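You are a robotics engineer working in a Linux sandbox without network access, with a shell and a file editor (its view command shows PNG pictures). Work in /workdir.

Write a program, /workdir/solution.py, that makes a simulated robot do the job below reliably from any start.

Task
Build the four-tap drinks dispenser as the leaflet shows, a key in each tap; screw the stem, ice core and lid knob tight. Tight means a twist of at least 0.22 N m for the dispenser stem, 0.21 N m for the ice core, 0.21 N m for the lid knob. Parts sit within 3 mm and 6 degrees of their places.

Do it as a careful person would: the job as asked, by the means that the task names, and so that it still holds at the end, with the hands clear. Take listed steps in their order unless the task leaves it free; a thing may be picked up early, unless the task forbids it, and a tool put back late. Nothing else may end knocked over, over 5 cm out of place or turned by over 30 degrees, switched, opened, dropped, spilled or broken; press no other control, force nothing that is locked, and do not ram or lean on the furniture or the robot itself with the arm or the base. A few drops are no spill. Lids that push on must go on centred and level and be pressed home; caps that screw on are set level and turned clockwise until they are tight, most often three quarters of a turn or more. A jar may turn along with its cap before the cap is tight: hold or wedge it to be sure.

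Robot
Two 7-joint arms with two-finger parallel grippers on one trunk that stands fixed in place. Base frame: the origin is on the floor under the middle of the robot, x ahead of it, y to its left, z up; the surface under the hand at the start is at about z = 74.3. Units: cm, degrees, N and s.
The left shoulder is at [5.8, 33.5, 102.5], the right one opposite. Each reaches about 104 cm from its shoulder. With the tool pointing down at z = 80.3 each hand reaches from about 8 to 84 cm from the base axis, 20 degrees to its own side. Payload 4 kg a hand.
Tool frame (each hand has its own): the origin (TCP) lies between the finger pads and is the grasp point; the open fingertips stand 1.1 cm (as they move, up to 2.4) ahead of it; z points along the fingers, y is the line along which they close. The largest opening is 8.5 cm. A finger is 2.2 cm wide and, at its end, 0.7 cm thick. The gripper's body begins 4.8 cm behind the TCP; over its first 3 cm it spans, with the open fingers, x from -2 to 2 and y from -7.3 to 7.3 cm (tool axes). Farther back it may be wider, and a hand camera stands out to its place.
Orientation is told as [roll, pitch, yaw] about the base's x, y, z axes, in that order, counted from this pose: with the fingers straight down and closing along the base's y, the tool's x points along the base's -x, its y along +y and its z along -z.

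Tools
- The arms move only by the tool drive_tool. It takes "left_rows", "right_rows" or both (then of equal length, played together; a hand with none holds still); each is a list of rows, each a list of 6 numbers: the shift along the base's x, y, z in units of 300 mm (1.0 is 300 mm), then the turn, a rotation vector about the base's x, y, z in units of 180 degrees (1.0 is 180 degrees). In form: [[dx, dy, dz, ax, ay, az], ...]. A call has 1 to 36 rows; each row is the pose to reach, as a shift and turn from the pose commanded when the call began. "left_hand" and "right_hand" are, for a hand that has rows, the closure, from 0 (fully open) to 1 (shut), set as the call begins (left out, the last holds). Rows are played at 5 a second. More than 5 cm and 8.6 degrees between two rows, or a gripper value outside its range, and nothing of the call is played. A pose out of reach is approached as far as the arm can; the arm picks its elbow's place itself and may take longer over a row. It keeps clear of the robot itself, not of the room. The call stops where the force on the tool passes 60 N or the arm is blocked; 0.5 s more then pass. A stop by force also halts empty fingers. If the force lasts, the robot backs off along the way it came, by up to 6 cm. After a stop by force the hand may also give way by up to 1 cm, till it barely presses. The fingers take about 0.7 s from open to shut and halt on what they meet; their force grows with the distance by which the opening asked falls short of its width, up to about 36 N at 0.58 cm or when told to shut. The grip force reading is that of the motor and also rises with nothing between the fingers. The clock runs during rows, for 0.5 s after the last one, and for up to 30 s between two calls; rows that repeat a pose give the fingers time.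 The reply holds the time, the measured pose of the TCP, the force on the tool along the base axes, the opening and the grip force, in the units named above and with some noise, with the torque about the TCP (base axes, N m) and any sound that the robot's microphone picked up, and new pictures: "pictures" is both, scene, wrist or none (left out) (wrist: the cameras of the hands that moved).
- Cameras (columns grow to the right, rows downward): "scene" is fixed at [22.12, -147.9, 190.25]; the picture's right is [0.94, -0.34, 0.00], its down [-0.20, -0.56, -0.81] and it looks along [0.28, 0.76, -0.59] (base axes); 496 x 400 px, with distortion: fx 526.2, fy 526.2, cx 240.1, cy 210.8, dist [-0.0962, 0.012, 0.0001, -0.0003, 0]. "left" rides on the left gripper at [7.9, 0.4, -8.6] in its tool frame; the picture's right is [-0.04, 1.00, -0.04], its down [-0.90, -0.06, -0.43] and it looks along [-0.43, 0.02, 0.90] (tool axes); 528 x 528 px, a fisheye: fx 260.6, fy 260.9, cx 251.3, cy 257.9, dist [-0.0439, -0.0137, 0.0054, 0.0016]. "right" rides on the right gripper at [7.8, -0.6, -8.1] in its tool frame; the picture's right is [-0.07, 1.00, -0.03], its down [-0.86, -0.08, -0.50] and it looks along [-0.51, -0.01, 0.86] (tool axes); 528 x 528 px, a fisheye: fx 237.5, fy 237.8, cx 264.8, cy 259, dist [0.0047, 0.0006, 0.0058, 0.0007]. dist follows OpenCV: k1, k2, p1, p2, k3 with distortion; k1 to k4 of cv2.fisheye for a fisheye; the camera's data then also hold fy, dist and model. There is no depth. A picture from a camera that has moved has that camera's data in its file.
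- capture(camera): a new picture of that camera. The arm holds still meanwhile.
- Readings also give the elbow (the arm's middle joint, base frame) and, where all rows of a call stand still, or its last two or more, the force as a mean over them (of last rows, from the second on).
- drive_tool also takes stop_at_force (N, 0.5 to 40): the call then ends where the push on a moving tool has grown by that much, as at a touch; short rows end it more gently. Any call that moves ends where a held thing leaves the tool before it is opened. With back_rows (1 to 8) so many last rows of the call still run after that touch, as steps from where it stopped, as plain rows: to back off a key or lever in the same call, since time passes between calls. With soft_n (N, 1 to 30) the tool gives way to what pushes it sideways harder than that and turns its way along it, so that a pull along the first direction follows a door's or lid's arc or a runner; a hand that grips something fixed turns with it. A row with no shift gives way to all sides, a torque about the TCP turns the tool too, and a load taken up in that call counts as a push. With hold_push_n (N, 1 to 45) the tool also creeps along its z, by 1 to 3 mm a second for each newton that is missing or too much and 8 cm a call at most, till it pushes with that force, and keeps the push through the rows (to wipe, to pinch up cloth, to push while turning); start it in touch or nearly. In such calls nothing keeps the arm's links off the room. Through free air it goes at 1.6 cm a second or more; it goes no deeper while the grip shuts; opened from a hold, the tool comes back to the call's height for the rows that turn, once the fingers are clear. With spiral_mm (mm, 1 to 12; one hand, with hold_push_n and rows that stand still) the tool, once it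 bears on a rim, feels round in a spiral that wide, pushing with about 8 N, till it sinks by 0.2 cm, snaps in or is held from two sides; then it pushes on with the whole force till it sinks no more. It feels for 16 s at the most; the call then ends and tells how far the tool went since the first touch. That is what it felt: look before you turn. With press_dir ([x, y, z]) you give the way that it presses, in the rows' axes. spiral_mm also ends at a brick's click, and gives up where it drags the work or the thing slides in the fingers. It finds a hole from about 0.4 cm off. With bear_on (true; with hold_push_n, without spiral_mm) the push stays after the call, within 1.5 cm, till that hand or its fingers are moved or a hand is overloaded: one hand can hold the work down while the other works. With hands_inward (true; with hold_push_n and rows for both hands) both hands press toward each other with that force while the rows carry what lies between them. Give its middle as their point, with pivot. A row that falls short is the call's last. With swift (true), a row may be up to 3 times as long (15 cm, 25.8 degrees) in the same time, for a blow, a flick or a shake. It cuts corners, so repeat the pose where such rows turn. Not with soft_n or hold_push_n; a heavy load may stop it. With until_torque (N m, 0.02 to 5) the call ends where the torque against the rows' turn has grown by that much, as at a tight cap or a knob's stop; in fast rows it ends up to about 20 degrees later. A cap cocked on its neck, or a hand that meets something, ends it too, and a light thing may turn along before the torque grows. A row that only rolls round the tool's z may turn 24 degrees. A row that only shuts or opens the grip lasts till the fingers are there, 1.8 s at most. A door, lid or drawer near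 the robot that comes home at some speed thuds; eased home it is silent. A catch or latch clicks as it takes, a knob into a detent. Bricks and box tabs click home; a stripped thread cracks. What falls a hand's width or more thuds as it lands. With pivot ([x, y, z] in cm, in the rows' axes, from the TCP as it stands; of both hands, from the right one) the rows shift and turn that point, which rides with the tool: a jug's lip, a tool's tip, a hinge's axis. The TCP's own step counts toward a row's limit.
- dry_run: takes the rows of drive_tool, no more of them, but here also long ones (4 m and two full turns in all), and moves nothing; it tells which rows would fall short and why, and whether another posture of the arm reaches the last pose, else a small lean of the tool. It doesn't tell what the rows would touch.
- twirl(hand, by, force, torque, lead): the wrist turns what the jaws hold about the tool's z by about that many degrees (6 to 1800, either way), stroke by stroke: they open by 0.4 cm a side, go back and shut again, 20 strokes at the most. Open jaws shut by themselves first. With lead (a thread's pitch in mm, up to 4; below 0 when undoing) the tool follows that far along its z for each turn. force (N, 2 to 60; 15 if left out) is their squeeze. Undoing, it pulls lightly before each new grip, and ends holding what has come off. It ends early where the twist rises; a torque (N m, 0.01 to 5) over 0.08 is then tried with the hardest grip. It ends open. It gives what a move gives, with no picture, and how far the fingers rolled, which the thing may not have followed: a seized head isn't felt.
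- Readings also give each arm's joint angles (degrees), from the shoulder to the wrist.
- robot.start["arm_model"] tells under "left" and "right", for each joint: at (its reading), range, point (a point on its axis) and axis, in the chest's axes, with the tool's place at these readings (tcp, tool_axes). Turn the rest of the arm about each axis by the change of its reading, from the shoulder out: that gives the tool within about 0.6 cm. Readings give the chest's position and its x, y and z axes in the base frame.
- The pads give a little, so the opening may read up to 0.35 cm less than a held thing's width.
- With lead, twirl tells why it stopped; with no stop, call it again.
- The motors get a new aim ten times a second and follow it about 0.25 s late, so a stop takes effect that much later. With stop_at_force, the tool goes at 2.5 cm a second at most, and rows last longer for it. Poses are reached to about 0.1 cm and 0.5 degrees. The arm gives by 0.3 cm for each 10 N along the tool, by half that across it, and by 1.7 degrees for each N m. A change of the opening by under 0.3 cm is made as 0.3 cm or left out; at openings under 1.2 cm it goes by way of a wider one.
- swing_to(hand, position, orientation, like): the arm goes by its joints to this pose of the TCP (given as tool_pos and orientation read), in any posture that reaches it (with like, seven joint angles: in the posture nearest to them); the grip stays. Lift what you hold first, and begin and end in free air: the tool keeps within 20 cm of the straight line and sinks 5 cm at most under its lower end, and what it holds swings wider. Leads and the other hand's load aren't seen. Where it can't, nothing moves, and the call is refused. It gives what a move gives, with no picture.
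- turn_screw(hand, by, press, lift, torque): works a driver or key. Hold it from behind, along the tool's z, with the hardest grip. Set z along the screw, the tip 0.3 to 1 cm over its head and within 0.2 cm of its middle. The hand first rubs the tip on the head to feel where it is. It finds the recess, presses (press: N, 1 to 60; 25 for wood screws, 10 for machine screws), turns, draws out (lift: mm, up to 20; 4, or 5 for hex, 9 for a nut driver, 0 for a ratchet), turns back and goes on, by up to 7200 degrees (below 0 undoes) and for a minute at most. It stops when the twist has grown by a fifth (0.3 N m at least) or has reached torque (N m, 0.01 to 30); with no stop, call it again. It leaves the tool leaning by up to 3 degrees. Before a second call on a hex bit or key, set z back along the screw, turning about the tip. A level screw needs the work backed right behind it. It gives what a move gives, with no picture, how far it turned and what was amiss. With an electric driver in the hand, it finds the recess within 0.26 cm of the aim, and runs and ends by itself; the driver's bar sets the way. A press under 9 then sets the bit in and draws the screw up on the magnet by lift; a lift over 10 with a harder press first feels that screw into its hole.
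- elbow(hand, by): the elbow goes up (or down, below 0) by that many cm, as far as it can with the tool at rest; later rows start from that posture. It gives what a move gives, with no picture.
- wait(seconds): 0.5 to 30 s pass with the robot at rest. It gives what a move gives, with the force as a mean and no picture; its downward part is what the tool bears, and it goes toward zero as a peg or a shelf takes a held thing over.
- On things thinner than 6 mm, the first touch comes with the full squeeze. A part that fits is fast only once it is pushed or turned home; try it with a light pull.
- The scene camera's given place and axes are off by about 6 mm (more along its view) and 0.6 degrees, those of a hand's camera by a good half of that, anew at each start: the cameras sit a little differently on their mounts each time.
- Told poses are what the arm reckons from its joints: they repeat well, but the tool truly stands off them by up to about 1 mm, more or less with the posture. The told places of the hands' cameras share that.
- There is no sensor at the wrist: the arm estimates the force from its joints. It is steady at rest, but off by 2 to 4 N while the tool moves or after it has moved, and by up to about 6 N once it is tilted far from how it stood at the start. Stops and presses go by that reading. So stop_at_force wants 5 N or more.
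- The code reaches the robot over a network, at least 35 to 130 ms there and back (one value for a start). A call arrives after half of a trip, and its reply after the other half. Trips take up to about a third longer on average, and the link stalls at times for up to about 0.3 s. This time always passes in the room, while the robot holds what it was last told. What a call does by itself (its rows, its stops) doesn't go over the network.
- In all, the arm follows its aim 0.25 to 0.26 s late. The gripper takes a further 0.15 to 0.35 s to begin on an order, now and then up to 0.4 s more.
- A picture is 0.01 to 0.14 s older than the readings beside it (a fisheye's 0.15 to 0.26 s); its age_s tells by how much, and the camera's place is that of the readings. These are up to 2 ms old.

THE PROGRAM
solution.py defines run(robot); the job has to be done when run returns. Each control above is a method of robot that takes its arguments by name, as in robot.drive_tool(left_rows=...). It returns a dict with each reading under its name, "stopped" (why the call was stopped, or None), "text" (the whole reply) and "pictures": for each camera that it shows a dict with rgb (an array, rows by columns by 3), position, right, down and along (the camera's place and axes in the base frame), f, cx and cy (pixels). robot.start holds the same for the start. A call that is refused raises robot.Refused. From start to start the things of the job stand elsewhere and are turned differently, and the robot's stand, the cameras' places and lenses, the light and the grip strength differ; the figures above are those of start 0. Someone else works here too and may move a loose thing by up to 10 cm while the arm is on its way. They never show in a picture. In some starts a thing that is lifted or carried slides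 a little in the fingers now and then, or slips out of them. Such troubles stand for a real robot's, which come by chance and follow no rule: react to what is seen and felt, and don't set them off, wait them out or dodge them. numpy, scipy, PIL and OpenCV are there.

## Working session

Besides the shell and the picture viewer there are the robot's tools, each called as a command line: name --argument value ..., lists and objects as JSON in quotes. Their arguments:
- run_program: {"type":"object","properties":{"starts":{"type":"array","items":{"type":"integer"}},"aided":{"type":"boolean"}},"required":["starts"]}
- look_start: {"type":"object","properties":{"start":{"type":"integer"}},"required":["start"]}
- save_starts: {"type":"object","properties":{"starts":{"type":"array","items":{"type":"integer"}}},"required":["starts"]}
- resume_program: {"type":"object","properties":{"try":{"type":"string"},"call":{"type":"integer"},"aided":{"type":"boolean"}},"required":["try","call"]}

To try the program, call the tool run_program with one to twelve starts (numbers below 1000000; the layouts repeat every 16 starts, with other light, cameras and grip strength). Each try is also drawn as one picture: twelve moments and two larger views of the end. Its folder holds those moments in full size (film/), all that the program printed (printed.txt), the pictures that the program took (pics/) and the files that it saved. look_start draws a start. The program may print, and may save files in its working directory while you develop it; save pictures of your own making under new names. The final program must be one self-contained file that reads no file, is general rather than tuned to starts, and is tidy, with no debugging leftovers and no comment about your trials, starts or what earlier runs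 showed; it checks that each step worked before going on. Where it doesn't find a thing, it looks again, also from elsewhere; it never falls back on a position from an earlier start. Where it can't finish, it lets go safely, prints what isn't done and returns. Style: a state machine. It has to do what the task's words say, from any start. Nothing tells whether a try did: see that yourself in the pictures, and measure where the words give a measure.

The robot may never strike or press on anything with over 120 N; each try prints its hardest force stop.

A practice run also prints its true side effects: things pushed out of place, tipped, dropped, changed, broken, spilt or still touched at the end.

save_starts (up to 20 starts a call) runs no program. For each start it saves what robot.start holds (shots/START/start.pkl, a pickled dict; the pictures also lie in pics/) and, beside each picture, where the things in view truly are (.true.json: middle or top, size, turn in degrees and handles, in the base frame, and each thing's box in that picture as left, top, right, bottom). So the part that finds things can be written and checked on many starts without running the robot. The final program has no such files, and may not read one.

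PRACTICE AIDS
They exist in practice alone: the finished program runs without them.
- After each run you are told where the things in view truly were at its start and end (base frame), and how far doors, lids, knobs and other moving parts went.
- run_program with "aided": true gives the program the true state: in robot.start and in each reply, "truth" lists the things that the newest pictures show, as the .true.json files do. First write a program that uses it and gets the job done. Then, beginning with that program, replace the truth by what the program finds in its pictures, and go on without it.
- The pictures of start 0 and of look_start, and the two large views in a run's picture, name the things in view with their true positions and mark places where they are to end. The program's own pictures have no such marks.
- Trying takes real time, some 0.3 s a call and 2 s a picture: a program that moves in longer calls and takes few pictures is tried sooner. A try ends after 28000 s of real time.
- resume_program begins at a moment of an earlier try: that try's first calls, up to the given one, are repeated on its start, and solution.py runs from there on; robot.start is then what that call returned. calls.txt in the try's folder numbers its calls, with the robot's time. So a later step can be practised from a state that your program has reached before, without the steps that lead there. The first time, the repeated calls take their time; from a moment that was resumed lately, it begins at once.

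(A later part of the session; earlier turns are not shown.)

```bash
cd /workdir && cat dev/src/60_arms.py dev/src/70_plan.py
```

```text
# ---------------------------------------------------------------- the arms

UPPER_ARM, FOREARM = 42.1, 31.4
EASY_REACH, FULL_REACH = 69.0, 72.0
ROW_SHIFT, ROW_TURN, ROW_ROLL, ROWS_A_CALL = 4.4, 7.8, 22.0, 36


def yaw_and_tilt(pose):
    """A tool pose's yaw, and the level rotation vector by which it is tilted before that."""
    rotation = pose[:3, :3] @ FINGERS_DOWN
    yaw = math.degrees(math.atan2(rotation[1, 0] - rotation[0, 1], rotation[0, 0] + rotation[1, 1]))
    return yaw, turn_vector(turn(-UP * yaw) @ rotation)


def wrist_of(poses):
    return poses[..., :3, 3] - WRIST_BACK * poses[..., :3, 2]


def between(start, goal, shares, spin=None):
    """Poses on the way from start to goal: the wrist goes straight and a held part stays upright."""
    (yaw, tilt), (end_yaw, end_tilt) = yaw_and_tilt(start), yaw_and_tilt(goal)
    spin = wrap(end_yaw - yaw) if spin is None else spin
    shares = np.asarray(shares, float)[:, None]
    poses = np.tile(np.eye(4), (len(shares), 1, 1))
    poses[:, :3, :3] = turn(UP * (yaw + spin * shares)) @ turn(tilt + (end_tilt - tilt) * shares) @ FINGERS_DOWN
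    poses[:, :3, 3] = wrist_of(start) + (wrist_of(goal) - wrist_of(start)) * shares + WRIST_BACK * poses[:, :3, 2]
    poses[:, 2, 3] = start[2, 3] + (goal[2, 3] - start[2, 3]) * shares[:, 0]
    return poses


def eased(way):
    """Rows' poses that gather speed and lose it again along a way, a function from shares to poses."""
    shares = np.linspace(0, 1, 61)
    probe = way(shares)
    shift = np.linalg.norm(np.diff(probe[:, :3, 3], axis=0), axis=1)
    angle = np.linalg.norm(turn_vector(probe[1:, :3, :3] @ probe[:-1, :3, :3].transpose(0, 2, 1)), axis=1)
    lengths, speeds = np.r_[0, np.cumsum(np.maximum(shift / ROW_SHIFT, angle / ROW_TURN))], []
    while sum(speeds) < lengths[-1] - 0.004:
        count = len(speeds) + 1
        speeds = [min(1.0, 0.22 + 0.39 * min(k, count - 1 - k)) for k in range(count)]
    return list(way(np.interp(np.cumsum(speeds) * lengths[-1] / sum(speeds), lengths, shares))) if speeds else []


def straight(*poses):
    """Rows' poses from the first of the poses through all the others."""
    return [row for start, goal in zip(poses, poses[1:]) for row in eased(partial(between, start, goal))]


def arch(heights):
    """The lowest curve without a dip that lies over all the heights."""
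    curve = np.array(heights)
    for i, j in combinations(range(len(heights)), 2):
        curve[i:j + 1] = np.maximum(curve[i:j + 1], np.linspace(heights[i], heights[j], j - i + 1))
    return curve


class Body:
    """The robot, with its latest readings."""

    def __init__(self, robot):
        self.robot, self.reply = robot, robot.start
        self.arms = [Arm(self, "left"), Arm(self, "right")]

    def call(self, control, **arguments):
        try:
            self.reply = getattr(self.robot, control)(**arguments)
        except self.robot.Refused as refusal:
            raise Setback(f"{control} was refused: {refusal}") from refusal
        return self.reply["stopped"]

    def play(self, paths, pictures="none", **options):
        """Take arms through lists of poses, together. Returns why they stopped early, if they did."""
        count = max(len(path) for path in paths.values())
        paths = {arm: path + [path[-1]] * (count - len(path)) for arm, path in paths.items()}
        for first in range(0, count, ROWS_A_CALL):
            last = min(first + ROWS_A_CALL, count)
            for arm, path in paths.items():
                options[f"{arm.side}_hand"] = arm.closure
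                options[f"{arm.side}_rows"] = [arm.row(pose) for pose in path[first:last]]
            stopped = self.call("drive_tool", pictures=pictures if last == count else "none", **options)
            for arm, path in paths.items():
                strayed = np.linalg.norm((arm.pose - path[last - 1])[:3, 3]) > 0.8
                arm.aim = arm.pose if stopped or strayed or "hold_push_n" in options else path[last - 1]
            if stopped and "left the tool" in stopped:
                raise Slipped("it slipped out of the fingers")
            if stopped:
                return stopped
        return None


class Arm:
    """One arm with its gripper and camera."""

    def __init__(self, body, side):
        self.body, self.side = body, side
        self.outward = 1 if side == "left" else -1
        self.shoulder = np.add(body.reply["chest position"], body.reply["arm_model"][side]["point"][1])
        self.mount = np.zeros(6)
        self.closure = 0.0
        self.aim = self.pose
        self.last_view = None

    def read(self, name):
        return np.array(self.body.reply[f"{self.side}_{name}"], float)

    @property
    def pose(self):
        rotation = Rotation.from_euler("xyz", self.read("orientation"), degrees=True).as_matrix()
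        return frame(self.read("tool_pos"), rotation @ FINGERS_DOWN)

    @property
    def gap(self):
        return round(float(np.clip(self.read("finger_gap"), 0, FULL_GAP)), 2)

    @property
    def roll(self):
        """How far the last joint stands from its middle, anticlockwise as seen from above."""
        return -self.outward * self.read("joint angles")[6]

    def row(self, pose):
        """A pose as a shift and a turn from the one that the arm was last told."""
        return np.r_[(pose - self.aim)[:3, 3] / 30, turn_vector(pose[:3, :3] @ self.aim[:3, :3].T) / 180].tolist()

    def ask_gap(self, gap):
        self.closure = float(np.clip(1 - gap / FULL_GAP, 0, 1))

    def posture(self, poses):
        """With the elbow up: the wrist's distance, the forearm's direction, and the wrist's bend and roll."""
        span = wrist_of(poses) - self.shoulder
        reach = np.linalg.norm(span, axis=-1)
        cosine = (FOREARM ** 2 + reach ** 2 - UPPER_ARM ** 2) / (2 * FOREARM * reach)
        slope = np.arcsin(span[..., 2] / reach) - np.arccos(np.clip(cosine, -1, 1))
        forearm = unit(span * [1, 1, 0]) * np.cos(slope)[..., None] + UP * np.sin(slope)[..., None]
        bend = np.degrees(np.arccos(np.clip((forearm * poses[..., :3, 2]).sum(-1), -1, 1)))
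        roll = np.degrees(np.arctan2(poses[..., 1, 0], poses[..., 0, 0]) - np.arctan2(span[..., 1], span[..., 0]))
        return reach, forearm, bend, wrap(roll + 12 * self.outward)

    def spin_to(self, goal):
        """The change of yaw to the goal that stays within the wrist's range."""
        joints = self.read("joint angles")
        roll = self.roll - self.outward * joints[4] * math.cos(math.radians(joints[5]))
        rough = self.posture(goal)[3] - roll
        return rough + wrap(yaw_and_tilt(goal)[0] - yaw_and_tilt(self.pose)[0] - rough)

    def route(self, goal, balls, pillars, margin=2.0):
        """Rows' poses that rise, cross over everything on the way and come straight down on the goal."""
        start, shares = self.aim, np.linspace(0, 1, 41)
        level = partial(between, start, goal, spin=self.spin_to(goal))
        heights = level(shares)[:, 2, 3]

        def across(at):
            poses = level(at)
            poses[:, 2, 3] = np.interp(at, shares, heights)
            span = wrist_of(poses) - self.shoulder
            beyond = np.hypot(span[:, 0], span[:, 1]) - np.sqrt((FULL_REACH + 0.5) ** 2 - span[:, 2] ** 2)
            poses[:, :2, 3] -= unit(span[:, :2]) * np.maximum(beyond, 0)[:, None]
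            return poses

        for _ in range(2):
            heights = arch(heights + np.maximum(lift_needed(across(shares), balls, pillars, margin), 0))
        first, last = across([0, 1])
        return straight(start, first) + eased(across) + straight(last, goal) + [goal]

    def swing(self, pose, joints):
        """Go to a pose by the joints, in the posture nearest to the given one."""
        orientation = Rotation.from_matrix(pose[:3, :3] @ FINGERS_DOWN).as_euler("xyz", degrees=True)
        self.body.call("swing_to", hand=self.side, position=pose[:3, 3].tolist(), orientation=orientation.tolist(),
                       like=joints)
        self.aim = self.pose

    def follow(self, path, **options):
        return self.body.play({self: path}, **options)

    def stay(self, rows, **options):
        return self.follow([self.aim] * rows, **options)

    def view(self):
        """The picture that came with the latest call."""
        self.last_view = View(self.body.reply["pictures"][self.side], self.side, self.pose, self.gap, self.mount)
        return self.last_view

    def go(self, path, **options):
        """Follow a path through free air."""
        if stopped := self.follow(path, **options):
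            raise Setback(f"the {self.side} arm was stopped: {stopped}")

    def look(self, path):
        """Follow a path through free air and take a picture at its end."""
        self.go(path + path[-1:], pictures="wrist")
        return self.view()


# ---------------------------------------------------------------- the leaflet

@dataclass(frozen=True)
class Part:
    """How a kind of part is held and where it goes. Heights are at the nominal size."""
    kind: str
    seat: float          # its bottom over the table once it is in place
    entry: float         # its bottom over the table where it can first catch on the way down
    support: str         # the part whose stud, boss or socket takes it
    width: float         # what the fingers close on
    tips: float          # how far over its bottom the fingertips stay
    tilt: float = 45.0   # how far the hand may be tilted as it sets the part in
    rim: float = 0.0     # the radius at which it is pinched by its wall
    twist: float = 0.0   # N m to which it is screwed
    soft: bool = False


LEAFLET = [
    Part("foot", 0.0, 0.0, "", 2.26, 1.75),
    Part("drip pan", 1.55, 5.4, "foot", 0.48, 0.45, rim=8.15),
    Part("drip grid", 1.85, 5.4, "foot", 3.6, 1.3),
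    Part("stem", 4.07, 5.4, "foot", 3.39, 5.0, tilt=0, twist=0.22),
    Part("tap ring", 9.6, 13.75, "stem", 4.82, 1.8),
    *[Part("key", 11.5, 13.2, "tap ring", 0.75, 2.15, tilt=30)] * 4,
    Part("seal", 13.2, 15.55, "stem", 4.52, 0.03, tilt=20, soft=True),
    Part("globe", 13.7, 15.55, "stem", 0.69, 5.6, tilt=50, rim=4.6),
    Part("ice core", 14.2, 15.55, "stem", 3.03, 5.6, tilt=0, twist=0.21),
    Part("strainer", 14.2, 23.45, "ice core", 4.11, 0.45, tilt=0),
    Part("lid", 21.2, 26.1, "ice core", 2.64, 2.55),
    Part("knob", 24.9, 26.1, "ice core", 3.0, 1.0, tilt=0, twist=0.21),
]
PARTS = {part.kind: part for part in LEAFLET}


# ---------------------------------------------------------------- planning

TILTS = (0, 10, 20, 30, 38, 45, 50)
OPENING = 1.8
UNWORKABLE = 1000.0


@dataclass
class Transfer:
    """One arm's carrying of one part, to its seat or to a spot on the table."""
    arm: Arm
    thing: Thing
    grip: np.ndarray     # the tool's pose in the part's frame
    goal: np.ndarray     # the part's pose when it is set down
    to_seat: bool
    cost: float


def grips(part, size, most_tilt):
    """The tool's poses on an upright part, in its frame, leaving out turns about its axis."""
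    for tilt, side in product(TILTS, (1, -1) if part.rim else (0,)):
        if tilt <= most_tilt:
            across = 0.55 * min(tilt / 25, 1)
            touch = [0, side * part.rim * size, part.tips * size + (1.1 - across) * math.sin(math.radians(tilt))]
            grip = frame(touch, tool_axes(0, tilt)) @ frame([across, 0, -fingertip(part.width * size)])
            yield turned(grip, UP * 45, np.zeros(3)) if part.kind == "tap ring" else grip


def twists(kind, free=False):
    """The turns about a part's axis that leave it as it was; with free, any turn."""
    folds = SHAPES[kind].folds
    return np.array([frame(rotation=turn(UP * yaw)) for yaw in np.arange(0, 360, 360 / folds if folds and not free else 15)])


def excess(value, start, scale):
    """A cost that is 0 up to start, and 1 at a distance of scale beyond it."""
    return np.maximum((value - start) / scale, 0) ** 2


def strain(arm, poses, lift, balls, pillars):
    """What it costs the arm to stand at each of the poses and to rise from there."""
    cost = np.zeros(len(poses))
    for rise in (lift, 0):
        reach, forearm, bend, roll = arm.posture(frame(rise * UP) @ poses)
        cost += excess(reach, 66, 4) + excess(reach, 42, -6) + excess(bend, 35, -15) + excess(bend, 95, 12)
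        cost += 0.3 * (roll / 100) ** 2 + excess(np.abs(roll), 115, 20)
        cost += UNWORKABLE * ((reach > FULL_REACH) | (bend < 12) | (bend > 110) | (np.abs(roll) > 150))
    for n in np.nonzero(cost < UNWORKABLE)[0]:
        limb = [np.r_[-WRIST_BACK * UP - k * forearm[n] @ poses[n, :3, :3], 5.0] for k in (7, 14, 21)]
        room = clearance(poses[n:n + 1], np.vstack([balls, limb]), pillars)[0]
        cost[n] += excess(room, 1.6, -0.7) + UNWORKABLE * (room < 0.2)
    return cost


class Planner:
    """Chooses the building site, and for each part an arm, a grip and, if need be, a stop on the way."""

    def __init__(self, scene, arms):
        self.scene, self.arms = scene, arms

    def seat(self, kind):
        """Where the next part of this kind belongs."""
        scene = self.scene
        if kind == "key":
            ring = scene.named("tap ring")
            taps = [frame(ring.point(tap[:3, 3]), ring.pose[:3, :3] @ tap[:3, :3] @ turn(UP * 90)) for tap in TAPS]
            base = next(tap for tap in taps if all(apart(tap, thing.pose) > 2 for thing in scene.built))
        else:
            base = frame(scene.named(PARTS[kind].support).at)
        return shifted(base, (scene.table.z + PARTS[kind].seat * scene.size - base[2, 3]) * UP)

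    def transfer(self, thing, goal, to_seat, without=()):
        """The cheapest way to carry a thing to a goal in one go. Without a goal, only to lift it."""
        scene, part = self.scene, PARTS[thing.kind]
        balls = hand_balls(round(part.width * scene.size + OPENING, 1))
        around = scene.pillars([thing, *without])
        beside = scene.pillars([thing, *without, *scene.built]) if to_seat else around
        lift = max(other.top[2] for other in scene.built) + 1 - goal[2, 3] if to_seat else 5.0
        picks, drops, options = twists(thing.kind), twists(thing.kind, free=thing.kind != "key"), []
        for arm, grip in product(self.arms, grips(part, scene.size, part.tilt if to_seat else TILTS[-1])):
            start = thing.pose @ picks @ grip
            cost = strain(arm, start, 5.0, balls, around)[:, None] + (1 + grip[2, 2]) * 3
            if goal is not None and cost.min() < UNWORKABLE:
                end = goal @ drops @ grip
                cost = cost + strain(arm, end, lift, balls, beside)
                cost += np.abs(arm.posture(start)[3][:, None] - arm.posture(end)[3]) / 150
            i, j = np.unravel_index(cost.argmin(), cost.shape)
            options.append(Transfer(arm, thing, picks[i] @ grip, None if goal is None else goal @ drops[j] @ picks[i].T,
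                                    to_seat, cost[i, j]))
        return min(options, key=lambda option: option.cost)

    def overreach(self, arm, kind, points, height, tilt):
        """Roughly, the wrist's distance beyond easy reach with a part's bottom at a height over the points."""
        part = PARTS[kind]
        sine, cosine = math.sin(math.radians(tilt)), math.cos(math.radians(tilt))
        length = WRIST_BACK + fingertip(part.width)
        level = np.linalg.norm(points[..., :2] - arm.shoulder[:2], axis=-1) - length * sine * (0.7 if SHAPES[kind].folds else 1)
        rise = self.scene.table.z + (height + part.tips) * self.scene.size + length * cosine - arm.shoulder[2]
        return np.hypot(level, rise) - EASY_REACH

    def site(self):
        """The spot to build on: within reach for every step, and with few parts to clear out of the way."""
        scene, foot = self.scene, self.scene.named("foot")
        spots = np.vstack([foot.at, level_grid((42, -62), (76, 62), 1.0, scene.table.z).reshape(-1, 3)])
        cost = 0.01 * np.linalg.norm(spots - foot.at, axis=1) + 0.5 * (np.arange(len(spots)) > 0)
        cost += excess(scene.table.margin(spots), 9.5, -2) ** 2 + excess(room_at(spots, scene.leaflet), 16, -2)
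        for thing in scene.fixtures + [thing for thing in scene.loose if thing is not foot]:
            room = room_at(spots, thing.pillars()) / scene.size
            if thing.kind in ("key block", "seal rest", "key"):
                cost += excess(room, {"key block": 10.2, "seal rest": 8.8, "key": 13.5}[thing.kind], -1.3) ** 2
            else:
                cost += np.minimum(excess(room, self.room_needed(thing) + 2, -2), 1.2)
        top = 0
        for part in dict.fromkeys(LEAFLET):
            thing, ways = scene.named(part.kind), []
            for arm in self.arms:
                relay = thing is not None and self.overreach(arm, part.kind, thing.at, 5, part.tilt) > 1.5
                ways.append(excess(self.overreach(arm, part.kind, spots, top + 1, part.tilt), -1, 3) ** 2
                            + relay * (UNWORKABLE if part.kind == "key" else 1.2))
            cost += np.min(ways, axis=0)
            top = max(top, part.seat + SHAPES[part.kind].height)
        return spots[cost.argmin()]

    @staticmethod
    def room_needed(thing):
        """How far from the dispenser's axis a waiting part has to keep."""
        return {"drip pan": 7.7, "drip grid": 9.4, "stem": 9.6, "seal": 9.6}.get(thing.kind, 10.4)

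    def set_aside(self, thing, site, onward=None):
        """Carry a thing to a free spot; with onward, to one from which it can then be taken to that seat."""
        scene, part = self.scene, PARTS[thing.kind]
        spots = level_grid((42, -70), (86, 70), 1.5, scene.table.z).reshape(-1, 3)
        radius, distance = thing.shape.radius * scene.size, np.linalg.norm(spots - thing.at, axis=1)
        arm = min(self.arms, key=lambda arm: np.linalg.norm(site - arm.shoulder))
        cost = 0.03 * distance + excess(distance, 6, -2) + excess(scene.table.margin(spots), radius + 5, -2)
        cost += excess(room_at(spots, scene.pillars([thing])), max(radius + 3, 8), -2.5) ** 2
        cost += excess(np.linalg.norm(spots - site, axis=1), 15 + radius, -2)
        cost += excess(self.overreach(arm, part.kind, spots, 5, part.tilt / 2), -3, 3)
        cost += UNWORKABLE * ((room_at(spots, scene.pillars([thing])) < radius + 1) | (scene.table.margin(spots) < radius + 1))
        options = []
        while cost.min() < UNWORKABLE and len(options) < 25 and not any(total < 5 + len(options) for total, _ in options):
            spot = spots[cost.argmin()]
            move = self.transfer(thing, frame(spot), False)
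            total = move.cost + cost.min()
            if onward is not None and total < UNWORKABLE:
                total += self.transfer(thing.moved(move.goal), onward, True, [thing]).cost
            options.append((total, move))
            cost[np.linalg.norm(spots - spot, axis=1) < 6] = UNWORKABLE
        total, move = min(options, key=lambda option: option[0], default=(UNWORKABLE, None))
        return move if total < UNWORKABLE else None

    def unblock(self, thing, site):
        """Carry off the neighbour that keeps the hand from a thing."""
        neighbours = [other for other in self.scene.loose
                      if other is not thing and other.kind != "key" and apart(other.pose, thing.pose) < 20]
        for other in sorted(neighbours, key=lambda other: apart(other.pose, thing.pose)):
            if self.transfer(thing, None, False, [other]).cost < UNWORKABLE and (move := self.set_aside(other, site)):
                return move
        return None

    def found(self, foot, site):
        """The next move that brings the foot to the site."""
        for thing in sorted(self.scene.loose, key=lambda thing: -thing.top[2]):
            if thing.kind not in ("foot", "key") and room_at(site, thing.pillars()) < self.room_needed(thing) * thing.size:
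                return self.set_aside(thing, site) or self.unblock(thing, site)
        move = self.transfer(foot, frame(site), False)
        return move if move.cost < UNWORKABLE else self.unblock(foot, site)

    def advance(self, things, site):
        """The next move that brings one of some like things nearer to its seat."""
        seat = self.seat(things[0].kind)
        move = min((self.transfer(thing, seat, True) for thing in things), key=lambda move: move.cost)
        if move.cost < UNWORKABLE:
            return move
        relay = None if move.thing.kind == "key" else self.set_aside(move.thing, site, seat)
        return relay or self.unblock(move.thing, site)
```

```bash
cd /workdir && cat dev/src/80_machine.py dev/harness.py dev/build.sh dev/lab.py dev/v.py
```

```text
# ---------------------------------------------------------------- the state machine

# Hand poses (x, y, z, yaw, tilt) of the left and the right arm from which the table is surveyed.
SURVEY = [((50, 30, 104, 170, 28), (50, -22, 104, 190, 28)),
          ((76, 30, 103, 180, 28), (74, -26, 104, 180, 28)),
          ((74, 2, 103, 165, 30), (74, -56, 104, 170, 28)),
          ((54, 0, 102, 160, 20), (52, -54, 102, 170, 20)),
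          ((60, 12, 98, 60, 0), (60, -40, 98, 70, 0)),
          ((62, 24, 96, 170, 0), (62, -28, 96, 190, 0)),
          ((60, 16, 98, 280, 0), (60, -22, 98, 310, 0))]
ELBOW_UP = {"left": [-10, 2, -10, 112, -6, 38, 12], "right": [-5, 4, -20, 111, 8, 38, -12]}
PALM = 4.83


def hand_pose(x, y, z, yaw, tilt):
    return frame([x, y, z], tool_axes(yaw, tilt))


class State(Enum):
    SURVEY = auto()
    PLAN = auto()
    FIND = auto()
    APPROACH = auto()
    GRASP = auto()
    AIM = auto()
    LOWER = auto()
    SCREW = auto()
    RELEASE = auto()
    CHECK = auto()
    RECOVER = auto()
    FINISH = auto()
    DONE = auto()


class Builder:
    """The state machine. Each state is a method that returns the next state."""

    def __init__(self, robot):
        self.body = Body(robot)
        self.arm = self.body.arms[1]
        self.scene = self.planner = self.site = self.move = None
        self.held = None
        self.setbacks = Counter()

    def run(self):
        state = State.SURVEY
        while state is not State.DONE:
            try:
                state = getattr(self, state.name.lower())()
            except Setback as setback:
                print(f"{self.step.kind}: {setback}")
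                self.setbacks[self.progress] += 1
                state = State.DONE if state is State.FINISH else State.FINISH

    # ------------------------------------------------------------ helpers

    @property
    def progress(self):
        return len(self.scene.built) if self.scene else 0

    @property
    def step(self):
        return LEAFLET[min(self.progress, len(LEAFLET) - 1)]

    @property
    def part(self):
        return PARTS[self.move.thing.kind]

    @property
    def width(self):
        return self.part.width * self.scene.size

    def carried(self):
        """The held part, brought up to date with the hand."""
        self.move.thing.pose = self.arm.pose @ self.held
        return self.move.thing

    def balls(self, arm):
        """The hand's balls, with those of what it holds."""
        balls = np.vstack([hand_balls(round(gap, 1)) for gap in {arm.gap, max(arm.gap, FULL_GAP * (1 - arm.closure))}])
        if self.held is None or arm is not self.arm:
            return balls
        skin = self.move.thing.moved(self.held).point(self.move.thing.shape.skin)
        return np.vstack([balls, np.c_[skin, np.full(len(skin), 0.2)]])

    def obstacles(self):
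        return self.scene.pillars([] if self.held is None else [self.move.thing])

    def route(self, goal, arm=None):
        arm = arm or self.arm
        return arm.route(goal, self.balls(arm), self.obstacles())

    def raised(self, pose, least, margin=1.0):
        """The pose, raised by at least so much and till the hand is clear of everything."""
        return shifted(pose, UP * max(least, lift_needed(pose[None], self.balls(self.arm), self.obstacles(), margin)[0]))

    def park(self, arm):
        goal = hand_pose(44, 52 * arm.outward, 108, 180 + 20 * arm.outward, 5)
        if apart(arm.pose, goal) > 2:
            arm.go(self.route(goal, arm))

    def take_arm(self, arm):
        """Work with this arm, with the other one out of its way."""
        for other in self.body.arms:
            if other is not arm:
                self.park(other)
        self.arm = arm

    # ------------------------------------------------------------ states

    def survey(self):
        """Look over the whole table with both hands, calibrate their cameras and find the parts."""
        arms, views = self.body.arms, []
        for arm, pose in zip(arms, SURVEY[0]):
            arm.swing(hand_pose(*pose), ELBOW_UP[arm.side])
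            arm.ask_gap(0)
        for poses in SURVEY:
            goals = {arm: hand_pose(*pose) for arm, pose in zip(arms, poses)}
            self.body.play({arm: eased(partial(between, arm.pose, goal, spin=arm.spin_to(goal))) + [goal] * 2
                            for arm, goal in goals.items()}, pictures="wrist")
            views += [arm.view() for arm in arms]
        self.scene = Scene(views, {arm.side: arm.mount for arm in arms})
        self.planner = Planner(self.scene, arms)
        return State.PLAN

    def plan(self):
        """Choose the next move toward the leaflet's next step."""
        if self.progress == len(LEAFLET):
            return State.FINISH
        things = [thing for thing in self.scene.loose if thing.kind == self.step.kind]
        if not things:
            return State.FIND
        if self.progress == 0:
            self.site = self.planner.site() if self.site is None else self.site
            self.move = self.planner.found(things[0], self.site)
        else:
            self.move = self.planner.advance(things, self.scene.built[0].at)
        if self.move is None:
            raise Setback("no hand can get at it")
        self.take_arm(self.move.arm)
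        return State.APPROACH

    def find(self):
        raise Setback("it was not found")

    def approach(self):
        """Come over the part and see exactly where it is now."""
        thing = self.move.thing
        self.arm.ask_gap(max(self.width + OPENING, 6.5))
        view = self.arm.look(self.route(self.raised(thing.pose @ self.move.grip, 4.0)))
        seen = settle(thing, [view], 1.0, self.scene.near(thing))
        if seen.match < LEAST_MATCH:
            self.scene.loose.remove(thing)
            return State.FIND
        thing.pose = seen.pose
        return State.GRASP

    def grasp(self):
        """Close the fingers on the part, and see how it sits in them."""
        arm, thing, pose = self.arm, self.move.thing, self.move.thing.pose @ self.move.grip
        arm.ask_gap(self.width + OPENING)
        over = shifted(pose, (arm.pose[2, 3] - pose[2, 3]) * UP)
        arm.go(straight(arm.pose, over) + [over] * 3 + straight(over, pose))
        arm.ask_gap(self.width - 0.25 if self.part.soft else 0)
        view = arm.look([pose] * 5)
        if abs(arm.gap - self.width) > 0.35:
            raise Setback("the fingers did not close on it")
        thing.pose = settle(thing, [view], 0.8 if self.part.rim else 0.25, self.scene.near(thing)).pose
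        self.held = np.linalg.inv(arm.pose) @ thing.pose
        return State.AIM

    def aim(self):
        """Carry the part to where the camera sees both it and its goal, and measure both."""
        move, scene = self.move, self.scene
        aligned = move.goal @ np.linalg.inv(self.held)
        if not move.to_seat:
            self.check_hold(self.arm.look(self.route(self.raised(aligned, 2.0))))
            return State.LOWER
        support = scene.named(self.part.support)
        target = Thing("tap", frame([*move.goal[:2, 3], support.at[2]]), scene.size) if self.part.kind == "key" else support
        view = self.arm.look(self.route(self.vantage(aligned, target)))
        self.check_hold(view)
        hiding = [self.carried()] + scene.built[scene.built.index(support) + 1:]
        seen = settle(support, [view], 0.6, hiding)
        if seen.match < LEAST_MATCH:
            raise Setback(f"the {support.kind} is not where it was")
        change = seen.pose @ np.linalg.inv(support.pose)
        for thing in scene.built[scene.built.index(support) if target is not support else 0:]:
            thing.pose = change @ thing.pose
        move.goal = change @ move.goal
        if target is not support:
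            tap = settle(target.moved(change @ target.pose), [view], 0.15, hiding)
            move.goal[:2, 3] = tap.at[:2]
        return State.LOWER

    def vantage(self, aligned, target):
        """A pose near the aligned one from which the held part leaves the target's top in sight."""
        back = -heading(bearing(aligned[:3, 0]))
        marks = target.top + np.array([1.2 * heading(a) - z * UP for a in range(0, 360, 60) for z in (0, 1.5)])
        for distance in range(0, 15, 2):
            pose = shifted(self.raised(aligned, 0), distance * back)
            view, part = self.arm.last_view.from_pose(pose), self.move.thing.moved(pose @ self.held)
            solids = [solid.hides(part.local(marks), part.local(view.eye)) for solid in part.shape.solids]
            if view.sees(marks).all() and not np.any(solids):
                break
        return self.raised(pose, 0)

    def check_hold(self, view):
        """See whether the part has slid in the fingers."""

    def lower(self):
        """Line the part up over its goal and bring it down gently till it bears."""
        arm, move, part, size = self.arm, self.move, self.part, self.scene.size
        home = move.goal @ np.linalg.inv(self.held)
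        if move.to_seat:
            home[2, 3] = max(home[2, 3], self.scene.named(part.support).top[2] - PALM + 0.8)
        entry = move.goal[2, 3] + ((part.entry - part.seat) * size if move.to_seat else 0) + 0.5
        start = shifted(home, (entry - (home @ self.held)[2, 3]) * UP)
        arm.go(straight(arm.pose, shifted(start, max(arm.pose[2, 3] - start[2, 3], 0) * UP), start))
        depth = start[2, 3] - home[2, 3]
        arm.follow([shifted(start, -z * UP) for z in np.arange(0, depth + 0.35, 0.18)], stop_at_force=6)
        if arm.pose[2, 3] - home[2, 3] > (0.65 if part.twist and move.to_seat else 0.3):
            raise Setback("it caught on the way down")
        return State.SCREW if part.twist and move.to_seat else State.RELEASE

    def screw(self):
        """Turn the part clockwise, stroke by stroke, till it holds the twist asked for."""
        arm, thing = self.arm, self.carried()
        angle = min(arm.roll + 165, 150)
        arm.follow([turned(arm.pose, -a * UP, thing.at) for a in np.arange(0, angle, ROW_TURN)], hold_push_n=5)
        for _ in range(6):
            self.carried()
            arm.ask_gap(self.width + 1.0)
            loaded = arm.read("ft_torque")[2]
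            arm.stay(3)
            if loaded - arm.read("ft_torque")[2] > self.part.twist + 0.05:
                break
            centred = frame([*self.move.goal[:2, 3], arm.pose[2, 3]], tool_axes(yaw_and_tilt(arm.pose)[0]))
            arm.go([centred])
            arm.go([turned(arm.pose, a * arm.pose[:3, 2]) for a in np.linspace(0, arm.roll - 160, 16)[1:]])
            arm.ask_gap(0)
            arm.stay(3)
            self.held = np.linalg.inv(arm.pose) @ thing.pose
            arm.follow([turned(arm.pose, a * arm.pose[:3, 2]) for a in np.linspace(0, arm.roll + 160, 21)[1:]],
                       hold_push_n=5, until_torque=0.4)
        else:
            raise Setback("it did not get tight")
        return State.RELEASE

    def release(self):
        self.carried()
        self.held = None
        self.arm.ask_gap(self.width + 1.2)
        self.arm.stay(3)
        return State.CHECK

    def check(self):
        """Rise from the part and see that it stays where it belongs."""
        arm, move, scene = self.arm, self.move, self.scene
        move.thing.pose = move.goal
        view = arm.look(straight(arm.pose, self.raised(arm.pose, 4.0)))
        seen = settle(move.thing, [view], 0.6, scene.near(move.thing))
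        if seen.match < LEAST_MATCH or (move.to_seat and apart(seen.pose, move.goal) > 0.35):
            raise Setback("it is not in its place")
        move.thing.pose = seen.pose
        if move.to_seat or move.thing.kind == "foot":
            scene.loose.remove(move.thing)
            scene.built.append(move.thing)
        return State.PLAN

    def finish(self):
        """Take the hands clear and tell what is left undone."""
        missing = [part.kind for part in LEAFLET[self.progress:]]
        print("Not done: " + ", ".join(missing) if missing else "The dispenser is built.")
        for arm in self.body.arms:
            self.park(arm)
        return State.DONE


def run(robot):
    Builder(robot).run()


# ================================================================ practice harness (not part of the program)
import pickle, os, traceback, time as _time
_LOG = open('log.txt', 'w', buffering=1)
_NAMES = {'dispenser foot':'foot','tap key':'key','rubber seal':'seal','glass globe':'globe','strainer ring':'strainer','dispenser lid':'lid','dispenser stem':'stem','lid knob':'knob'}
np.set_printoptions(precision=2, suppress=True, linewidth=200)
def _log(*a): print(*a, file=_LOG)
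_ST = dict(n=0, shots=0, b=None, state='', truth=None)
_call = Body.call
def call(self, control, **a):
    _ST['n'] += 1
    try: return _call(self, control, **a)
    finally:
        r = self.reply; h = a.get('hand') or ('right' if 'right_rows' in a else 'left')
        if r.get('pictures'): _ST['truth'] = r.get('truth')
        extra = {k: v for k, v in r.items() if not k.startswith(('left', 'right', 'chest', 'time_s', 'text', 'truth', 'pictures', 'stopped', 'arm_model'))}
        opts = {k: v for k, v in a.items() if not k.startswith(('left', 'right', 'pictures', 'hand', 'like', 'position', 'orientation'))}
        _log(f"   c{_ST['n']} t{r['time_s']} {h[0]} {len(a.get(h + '_rows', [])) or control} {opts or ''} {r[h + '_tool_pos']} {r[h + '_orientation']} F{r[h + '_ft_force']} T{r[h + '_ft_torque']} g{r[h + '_finger_gap']}/{r[h + '_grasp_force']} q{np.round(r[h + '_joint angles']).astype(int).tolist()} {r['stopped'] or ''} {extra or ''}".replace(', ', ' '))
Body.call = call
_view = Arm.view
def view(self):
    b = _ST['b']; v = _view(self); v.number = _ST['shots']; _ST['shots'] += 1
    with open('shots.pk', 'ab') as f:
        pickle.dump(dict(side=self.side, picture=dict(self.body.reply['pictures'][self.side]), tool=self.pose, gap=self.gap, truth=self.body.reply.get('truth'), mount=self.mount.copy(), state=_ST['state'], call=_ST['n'],
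                         kind=b.move.thing.kind if b.move else None, held=b.held, goal=b.move.goal if b.move else None, size=b.scene.size if b.scene else 1, z=b.scene.table.z if b.scene else 0,
                         things=[(t.kind, t.pose, 'b' if t in b.scene.built else 'l' if t in b.scene.loose else 'f', bool(b.move) and t is b.move.thing) for t in b.scene.things] if b.scene else []), f)
    return v
Arm.view = view
def _err(t):
    c = [x for x in _ST['truth'] or [] if _NAMES.get(x['name'], x['name']) == t.kind]
    if not c: return ''
    x = min(c, key=lambda x: np.linalg.norm(x['centre'] - t.middle))
    return f"err{t.middle - x['centre']} tilt {x['tilt']}"
_settle = settle
def settle(thing, views, *a, **k):
    r = _settle(thing, views, *a, **k)
    if _ST['state'] not in ('survey', 'find'): _log(f"   fit v{[v.number for v in views]} {r.kind} m{r.match:.2f} d{r.at - thing.at} {_err(r)}")
    return r
def _wrap(name):
    f = getattr(Builder, name)
    def g(self):
        _ST['b'] = self; _ST['state'] = name; t0 = _time.process_time()
        try: r = f(self)
        except Exception as e:
            _log(f'!! {name} {self.step.kind}: {e!r}')
            if not isinstance(e, Setback): _log(traceback.format_exc())
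            raise
        m = self.move
        if name == 'survey': _log('SURVEY', round(self.scene.size, 3), round(self.scene.table.z, 2), [a.mount for a in self.body.arms], ' '.join(f'{t.kind[-4:]} {t.match:.2f}' for t in self.scene.things))
        elif name == 'plan' and r is State.APPROACH: _log(f"PLAN {m.thing.kind} {m.arm.side} {m.thing.at} -> {'seat' if m.to_seat else 'spot'} {m.goal[:3, 3]} tilt {np.linalg.norm(yaw_and_tilt(m.grip)[1]):.0f} cost {m.cost:.1f}")
        elif name in ('find', 'recover'): _log(f' {name.upper()} -> {r.name} cpu {_time.process_time() - t0:.0f}')
        return r
    setattr(Builder, name, g)
for _s in State:
    if hasattr(Builder, _s.name.lower()): _wrap(_s.name.lower())
#!/bin/sh
# build.sh: dev/sol.py only; build.sh dev: solution.py with harness; build.sh final: clean solution.py
cd /workdir && cat dev/src/*.py > dev/sol.py
[ "$1" = dev ] && cat dev/sol.py dev/harness.py > solution.py
[ "$1" = final ] && cp dev/sol.py solution.py
python -m py_compile dev/sol.py; rm -rf dev/__pycache__
import sys,pickle,glob,os; sys.path.insert(0,'/workdir/dev')
from sol import *
import sol
np.set_printoptions(precision=2,suppress=True,linewidth=200)
def shots(run): return pickle.load(open(f'/workdir/runs/{run}/shots.pkl','rb'))
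def view(s,mount=np.zeros(6)):
    if 'picture' in s: return View(s['picture'],s['side'],s['tool'],s['gap'],mount)
    h=s['cam']; r=s['read']
    return View(s,h,frame(r[h+'_tool_pos'],Rotation.from_euler('xyz',r[h+'_orientation'],degrees=True).as_matrix()@FINGERS_DOWN),r[h+'_finger_gap'],mount)
def show(ims,n,name='m'):
    ims=[np.clip(i,0,255).astype(np.uint8) for i in ims]; ims=[i if i.ndim==3 else np.dstack([i]*3) for i in ims]
    h=max(i.shape[0] for i in ims); w=max(i.shape[1] for i in ims)
    ims=[cv2.copyMakeBorder(i,0,h-i.shape[0],0,w-i.shape[1],0) for i in ims]
    while len(ims)%n: ims.append(np.zeros_like(ims[0]))
    cv2.imwrite(f'/workdir/pics/{name}.png',np.vstack([np.hstack(ims[i:i+n]) for i in range(0,len(ims),n)])[...,::-1])
NAMES={'dispenser foot':'foot','drip pan':'drip pan','drip grid':'drip grid','tap ring':'tap ring','tap key':'key','rubber seal':'seal','glass globe':'globe','strainer ring':'strainer','dispenser lid':'lid','dispenser stem':'stem','ice core':'ice core','lid knob':'knob','key block':'key block'}
from truth import truth
def true_size(s):
    T={t['name']:t for t in truth(s)}; T0={t['name']:t for t in truth(0)}
    f=lambda T:sum(T[n]['size'][0] for n in('drip pan','drip grid','tap ring','dispenser foot','dispenser lid','glass globe'))+T['ice core']['size'][2]+T['dispenser stem']['size'][2]
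    return f(T)/f(T0)
def true_things(tr,size):
    return [Thing(NAMES[t['name']],frame([*t['centre'][:2],t['foot_top_z'][0]],turn(UP*t['yaw'])),size) for t in tr if t['name'] in NAMES]
def overlay(v,things,px=440,others=(),pad=14):
    P=np.vstack([v.project(t.point(t.shape.skin)) for t in things[:1]]); lo=P.min(0)-pad; hi=P.max(0)+pad; w=(hi-lo).max(); lo=(lo+hi)/2-w/2; k=px/w
    im=cv2.warpAffine(v.rgb,np.array([[k,0,-lo[0]*k],[0,k,-lo[1]*k]]),(px,px),flags=cv2.INTER_CUBIC); im=np.clip(im,0,255).astype(np.uint8)
    for t,col in zip(things,[(255,0,255),(0,255,255),(255,0,0)]*9):
        for p in v.project(t.edges(v,[o for o in others if o is not t])[0]): cv2.circle(im,tuple(np.round((p-lo)*k*8).astype(int)),8,col,-1,cv2.LINE_AA,3)
    return im
def pk(run):
    out=[]; 
    with open(glob.glob(f'/workdir/runs/{run}/shots.pk')[0],'rb') as f:
        while True:
            try: out.append(pickle.load(f))
            except EOFError: return out
_shots=shots
def shots(run): return _shots(run) if os.path.exists(f'/workdir/runs/{run}/shots.pkl') else [s for s in pk(run) if s['state']=='survey']
def pv(s): return view(s,s['mount'])
def mine(s):
    t=[Thing(k,p,s['size']) for k,p,w,m in s['things'] if m]
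    if t and s['held'] is not None: t[0].pose=s['tool']@s['held']
    return t
"""v.py run:n,n,... [run:n..] [-z]: pictures of a run (with -z zoomed on the part with its overlay)"""
from lab import *
ims=[]; Z='-z' in sys.argv
for a in sys.argv[1:]:
    if ':' not in a: continue
    run,ns=a.split(':'); S=pk(run.replace('_','_start'))
    for n in map(int,ns.split(',')):
        s=S[n]; im=overlay(pv(s),mine(s),400,pad=30) if Z and mine(s) else s['picture']['rgb'].copy()
        cv2.putText(im,f"{run}:{n} {s['state']} {s['kind']}",(4,14),0,.45,(255,255,0)); ims.append(im)
show(ims,min(4,len(ims)))
```

View /workdir/start0/pics/000_scene.png

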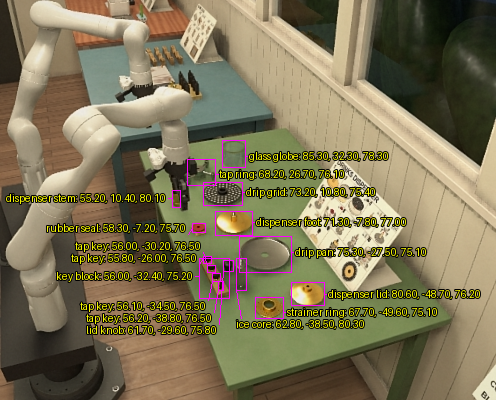

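```bash
cd /workdir && ls runs runs/014_start9 && cat dev/x_pan.py && cat dev/t_plan.py && cut -c1-220 runs/014_start9/log.txt | tail -52
```

```text
runs:
002_start1
003_start0
004_start0
005_start0
006_start0
007_start0
008_start0
009_start0
010_start0
011_start0
012_start0
012_start1
012_start2
012_start3
012_start4
012_start5
012_start6
012_start7
013_start6
013_start8
014_start12
014_start6
014_start9
015_start6
016_start6
017_start13

runs/014_start9:
calls.txt
film
film.png
log.txt
pics
printed.txt
shots.pk
solution.py
def run(robot):
    np.set_printoptions(precision=2,suppress=True,linewidth=200)
    body=Body(robot); log=open('log.txt','w',buffering=1); arm=body.arms[1]
    body.arms[0].swing(hand_pose(44,50,108,180,5),ELBOW_UP['left'])
    arm.swing(hand_pose(60,-15,100,190,10),ELBOW_UP['right'])
    def T():
        t=[t for t in robot.capture(camera='right')['truth'] if t['name']=='drip pan'][0]; return np.array([*t['centre'][:2],t['foot_top_z'][0]]),t['centre'][2],t['size'][0]/16.8
    for tilt,across,tips in ((0,0,.36),(0,0,.5),(10,0,.36),(20,0,.36),(30,-.3,.36),(45,-.3,.36)):
      for yaw in (0,4,8,12):
        at,z0,size=T()
        grip=frame([0,8.2*size,tips*size+(1.1-across)*math.sin(math.radians(tilt))],tool_axes(0,tilt))@frame([across,0,-fingertip(.3)])
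        P=frame(at,turn(UP*((285 if tilt<15 else 260)+yaw)))@grip
        arm.ask_gap(2.3); arm.go(straight(arm.aim,shifted(arm.aim,2*UP),shifted(P,2*UP) if arm.aim[2,3]<90 else shifted(P,14*UP),shifted(P,2*UP)))
        at2=T()[0]; P=shifted(P,at2-at); arm.go(straight(arm.aim,shifted(P,2*UP),P)); arm.ask_gap(0); arm.stay(6); out=[tilt,tips,'gap',arm.gap,float(arm.read('grasp_force'))]
        try:
            U=shifted(P,2.5*UP); arm.go(straight(P,U)); out+=['up',arm.gap,round(T()[1]-z0-2.5,1)]
            arm.go(straight(U,shifted(U,[0,2,3]),U,shifted(U,[0,2,3]),U)+[U]*15); out+=['shake',arm.gap,round(T()[1]-z0-2.5,1)]
            arm.go(straight(U,P))
        except Setback as e: out+=[str(e)]
        print(*out,file=log)
        arm.ask_gap(2.3); arm.stay(3)
from lab import *
import time
class FakeRobot:
    start=pickle.load(open('/workdir/shots/0/start.pkl','rb'))
def simulate(S,label):
    arms=Body(FakeRobot).arms; P=Planner(S,arms); t0=time.time(); site=P.site(); out=[]
    for part in LEAFLET:
        for tries in range(6):
            things=[t for t in S.loose if t.kind==part.kind]
            m=P.found(things[0],site) if part.kind=='foot' else P.advance(things,site)
            if m is None: out.append('FAIL '+part.kind); print(label,site,' '.join(out)); return
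            tl=round(float(np.linalg.norm(yaw_and_tilt(m.grip)[1])))
            out.append(f"{'' if m.to_seat else '>'}{m.thing.kind[-4:].strip()}:{m.arm.side[0].upper()}{tl or ''}/{m.cost:.0f}"); m.thing.pose=m.goal
            if m.to_seat or m.thing.kind=='foot': S.loose.remove(m.thing); S.built.append(m.thing); break
    print(label,site[:2],round(time.time()-t0),' '.join(out))
if __name__=='__main__':
  for run in sys.argv[1:] or ['013_start6','013_start8']+[f'012_start{s}' for s in (0,1,2,3,4,5,7)]:
    s=int(run.split('start')[1]); ts=true_size(s%16); TT=true_things(truth(s%16),ts)
    m={'left':np.zeros(6),'right':np.zeros(6)}
    V=[view(x,m[x['side']]) for x in shots(run)]
    S=Scene(V,m)
    print(len(S.things),[(round(k.match,2),round(wrap(bearing(k.pose[:3,0])-bearing(min(TT,key=lambda t:apart(t.pose,k.pose)).pose[:3,0]),180))) for k in S.loose if k.kind=='key'])
    simulate(S,run)
PLAN foot right [ 74.45 -22.06  74.43] -> spot [ 65.   -29.    74.43] tilt 10 cost 0.1
   c19 t74.2 r 11  [74.3 -22.12 82.8] [0.3 9.9 -165.3] F[1.3 -0.2 0.0] T[-0.02 0.27 0.11] g6.52/0.1 q[0 58 -20 57 20 58 -4]  
   fit v[18] foot m0.74 d[ 0.02 -0.    0.  ] err[ 0.07 -0.06 -0.07] tilt 0
   c20 t76.2 r 7  [74.19 -22.13 78.75] [-0.1 10.2 -164.8] F[-0.4 -0.5 0.1] T[0.09 0.04 0.25] g4.1/0.1 q[0 61 -20 59 20 53 -4]  
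   c21 t78.0 r 6  [74.31 -22.03 78.78] [-0.2 10.2 -165.0] F[-0.7 0.8 -0.2] T[0.28 0.11 -0.03] g2.27/39.0 q[0 61 -20 59 20 53 -4]  
   fit v[19] foot m0.67 d[-0.02  0.02  0.  ] err[ 0.05 -0.04 -0.07] tilt 0
   c22 t81.2 r 8  [64.93 -29.05 80.78] [-0.4 9.6 -165.0] F[1.2 0.3 -16.5] T[-0.1 0.31 0.11] g2.27/38.8 q[-9 48 -21 84 20 42 -2]  
   c23 t82.5 r 3  [64.89 -29.03 79.23] [0.0 10.3 -165.0] F[0.6 -0.4 -15.9] T[0.0 0.03 0.14] g2.27/39.1 q[-9 49 -20 86 20 38 -3]  
   c24 t84.1 r 5 {'stop_at_force': 6} [64.85 -29.04 78.79] [-0.1 10.2 -165.0] F[0.5 -0.1 -14.3] T[0.19 0.32 0.17] g2.27/39.2 q[-9 49 -19 86 20 38 -3]  
   c25 t86.5 r 3  [64.84 -28.97 78.66] [-0.1 10.2 -165.0] F[0.0 -1.0 0.6] T[0.0 -0.07 0.23] g3.56/0.0 q[-8 49 -19 86 20 38 -3]  
   c26 t87.9 r 4  [64.76 -28.96 82.74] [-0.1 10.3 -165.0] F[1.3 -1.6 1.0] T[0.22 0.26 0.06] g3.56/0.1 q[-9 46 -21 85 19 43 -2]  
   fit v[21] foot m0.71 d[ 0.22 -0.05  0.  ] err[ 0.02 -0.05 -0.07] tilt 0
   c27 t91.6 r 15  [44.03 -52.04 107.95] [-0.3 5.0 159.9] F[-0.1 -1.2 -1.1] T[0.24 0.07 -0.04] g3.56/0.1 q[-38 13 -14 86 2 76 4]  
PLAN drip pan left [82.17  2.68 74.43] -> seat [ 65.22 -29.05  76.04] tilt 38 cost 1.0
   c28 t96.4 l 20  [73.79 1.59 81.46] [0.0 37.9 105.0] F[-0.5 2.6 -2.2] T[-0.61 0.06 -0.14] g6.48/0.1 q[-4 69 -43 58 7 43 63]  
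   fit v[22] drip pan m0.76 d[ 0.06 -0.04  0.  ] err[ 0.04 -0.07  0.01] tilt 0
   c29 t98.6 l 7  [73.85 1.49 77.54] [0.0 37.9 105.0] F[-0.9 1.2 -2.4] T[-0.47 -0.04 0.08] g2.38/0.1 q[-4 73 -42 58 8 40 65]  
   c30 t100.4 l 6  [73.73 1.47 77.44] [0.0 37.9 105.0] F[-0.5 0.7 -2.8] T[-0.47 -0.01 0.08] g0.29/34.0 q[-4 73 -42 58 8 39 65]  
   fit v[23] drip pan m0.76 d[-0.2   0.63  0.  ] err[ 0.04 -0.04  0.01] tilt 0
   c31 t104.4 l 16  [56.75 -16.66 83.92] [0.1 38.0 89.8] F[-1.4 2.4 -5.1] T[-0.63 0.33 0.04] g0.29/34.6 q[11 62 -43 71 8 34 57]  
   fit v[24] foot m0.57 d[-0.01 -0.1  -0.  ] err[ 0.01 -0.15 -0.07] tilt 0
   c32 t106.6 l 7  [56.69 -28.73 83.53] [-0.1 38.1 90.0] F[-1.1 0.2 -5.2] T[-0.43 0.24 -0.01] g0.29/34.2 q[27 69 -39 50 8 41 50]  
   c33 t112.6 l 27 {'stop_at_force': 6} [56.7 -28.72 79.03] [-0.4 38.0 89.9] F[-1.3 -0.1 -0.1] T[-0.02 0.08 0.08] g0.29/33.7 q[27 72 -38 51 9 37 52]  
   c34 t114.2 l 3  [56.72 -28.74 78.93] [0.0 37.8 90.1] F[-0.7 -1.0 -0.9] T[-0.32 -0.03 0.04] g1.73/0.6 q[27 73 -38 51 9 38 52]  
   c35 t115.6 l 4  [56.74 -28.72 82.88] [0.1 37.7 90.2] F[-1.5 0.1 -4.5] T[-0.57 0.07 -0.11] g1.69/0.1 q[27 70 -38 50 8 41 50]  
   fit v[25] drip pan m0.77 d[ 0.07 -0.01 -0.  ] err[-0.03 -0.06  0.01] tilt 0
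   c36 t121.4 l 24  [43.94 52.02 108.01] [0.0 5.1 -160.2] F[-0.4 0.0 0.0] T[-0.03 -0.19 -0.12] g1.69/0.1 q[-22 12 6 87 -2 76 9]  
PLAN drip grid right [ 71.43 -60.75  74.43] -> seat [ 65.21 -29.15  76.35] tilt 10 cost 0.1
   c37 t124.8 r 14  [71.22 -60.69 82.18] [0.4 10.2 169.5] F[0.7 -1.1 -1.0] T[0.17 0.15 0.0] g6.55/0.2 q[-29 60 -13 52 11 59 8]  
   fit v[26] drip grid m0.55 d[ 0.02 -0.02 -0.  ] err[0.15 0.03 0.02] tilt 0
   c38 t126.9 r 7  [71.21 -60.75 78.24] [-0.2 9.9 169.4] F[1.8 -0.4 -0.9] T[0.06 0.31 0.15] g5.54/0.0 q[-29 63 -13 52 11 56 8]  
   c39 t128.7 r 6  [71.3 -60.72 78.26] [0.3 10.1 169.5] F[1.1 -0.5 -0.7] T[0.13 0.32 0.14] g3.74/38.4 q[-29 63 -13 53 11 55 8]  
   fit v[27] drip grid m0.51 d[-0.03 -0.06  0.  ] err[ 0.12 -0.03 -0.08] tilt 1
   c40 t132.4 r 15  [55.43 -31.68 84.68] [0.1 9.9 -164.9] F[1.2 -0.6 -1.2] T[0.13 0.19 0.13] g3.74/38.2 q[-14 34 -20 103 16 35 1]  
   fit v[28] foot m0.54 d[0.1  0.16 0.  ] err[ 0.11  0.01 -0.07] tilt 0
   c41 t134.3 r 6  [65.18 -28.97 84.34] [0.3 10.3 -164.9] F[1.2 -1.1 -0.5] T[-0.11 0.42 0.24] g3.74/38.4 q[-8 44 -19 83 17 45 -1]  
   c42 t140.1 r 26 {'stop_at_force': 6} [65.16 -28.95 80.1] [0.3 10.3 -164.9] F[1.6 -0.6 4.2] T[0.15 0.39 0.08] g3.74/38.7 q[-7 48 -18 85 18 39 -2]  
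   c43 t142.1 r 3  [65.14 -28.94 80.1] [0.3 10.3 -164.9] F[1.6 0.2 0.3] T[0.07 0.33 0.05] g4.97/0.0 q[-7 48 -18 85 18 39 -2]  
   c44 t143.6 r 4  [65.09 -28.97 83.9] [0.3 10.3 -164.9] F[0.3 -0.9 -1.5] T[0.07 -0.01 0.12] g4.97/0.0 q[-8 45 -19 84 17 44 0]  
   fit v[29] drip grid m0.72 d[-0.03  0.01 -0.  ] err[0.08 0.02 0.04] tilt 0
PLAN stem right [65.25 -1.15 74.43] -> seat [ 65.31 -28.99  78.65] tilt 0 cost 1.2
   c45 t146.7 r 12  [65.28 -1.13 85.89] [-0.1 -0.3 -135.1] F[1.3 0.0 -0.3] T[-0.06 0.25 -0.03] g6.55/0.0 q[22 62 -22 40 19 80 9]  
   fit v[30] stem m0.57 d[0.08 0.04 0.  ] err[ 0.03 -0.01 -0.01] tilt 0
   c46 t148.7 r 7  [65.26 -1.09 81.92] [0.0 -0.3 -135.1] F[1.7 -0.4 -0.9] T[0.05 0.32 0.27] g5.36/0.0 q[22 64 -21 43 20 75 8]  
   c47 t150.5 r 6  [65.37 -1.14 81.86] [0.2 0.6 -135.0] F[0.5 0.6 -1.5] T[0.02 0.22 0.14] g3.53/38.3 q[21 64 -21 45 20 73 8]  
   fit v[31] stem m0.56 d[0.23 0.04 0.  ] err[ 0.17  0.13 -0.11] tilt 1
   c48 t153.6 r 12  [61.26 -29.99 88.74] [0.1 0.3 -164.7] F[1.7 -0.1 -3.5] T[0.06 0.21 0.1] g3.53/38.0 q[-8 42 -20 77 15 63 2]  
   fit v[32] foot m0.71 d[-0.06  0.05  0.  ] err[ 0.05  0.05 -0.07] tilt 0
   c49 t155.1 r 4  [65.04 -28.88 87.86] [0.1 0.3 -165.2] F[1.2 0.8 -1.8] T[-0.06 -0.03 0.17] g3.53/38.4 q[-5 48 -18 68 15 67 1]  
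   c50 t157.2 r 13 {'stop_at_force': 6} [65.04 -28.92 87.46] [0.4 0.7 -165.2] F[1.8 0.8 -1.2] T[-0.23 0.23 0.08] g3.53/37.9 q[-5 48 -18 68 15 66 1] stopped in row 8 (right hand): the force on the tool changed by as much 
!! lower stem: Setback('it caught on the way down')
   c51 t160.9 r 15  [43.95 -52.02 107.99] [0.0 5.0 160.0] F[0.8 0.3 -3.0] T[-0.08 0.23 -0.04] g3.53/37.8 q[-35 12 -10 87 2 76 5]  
```

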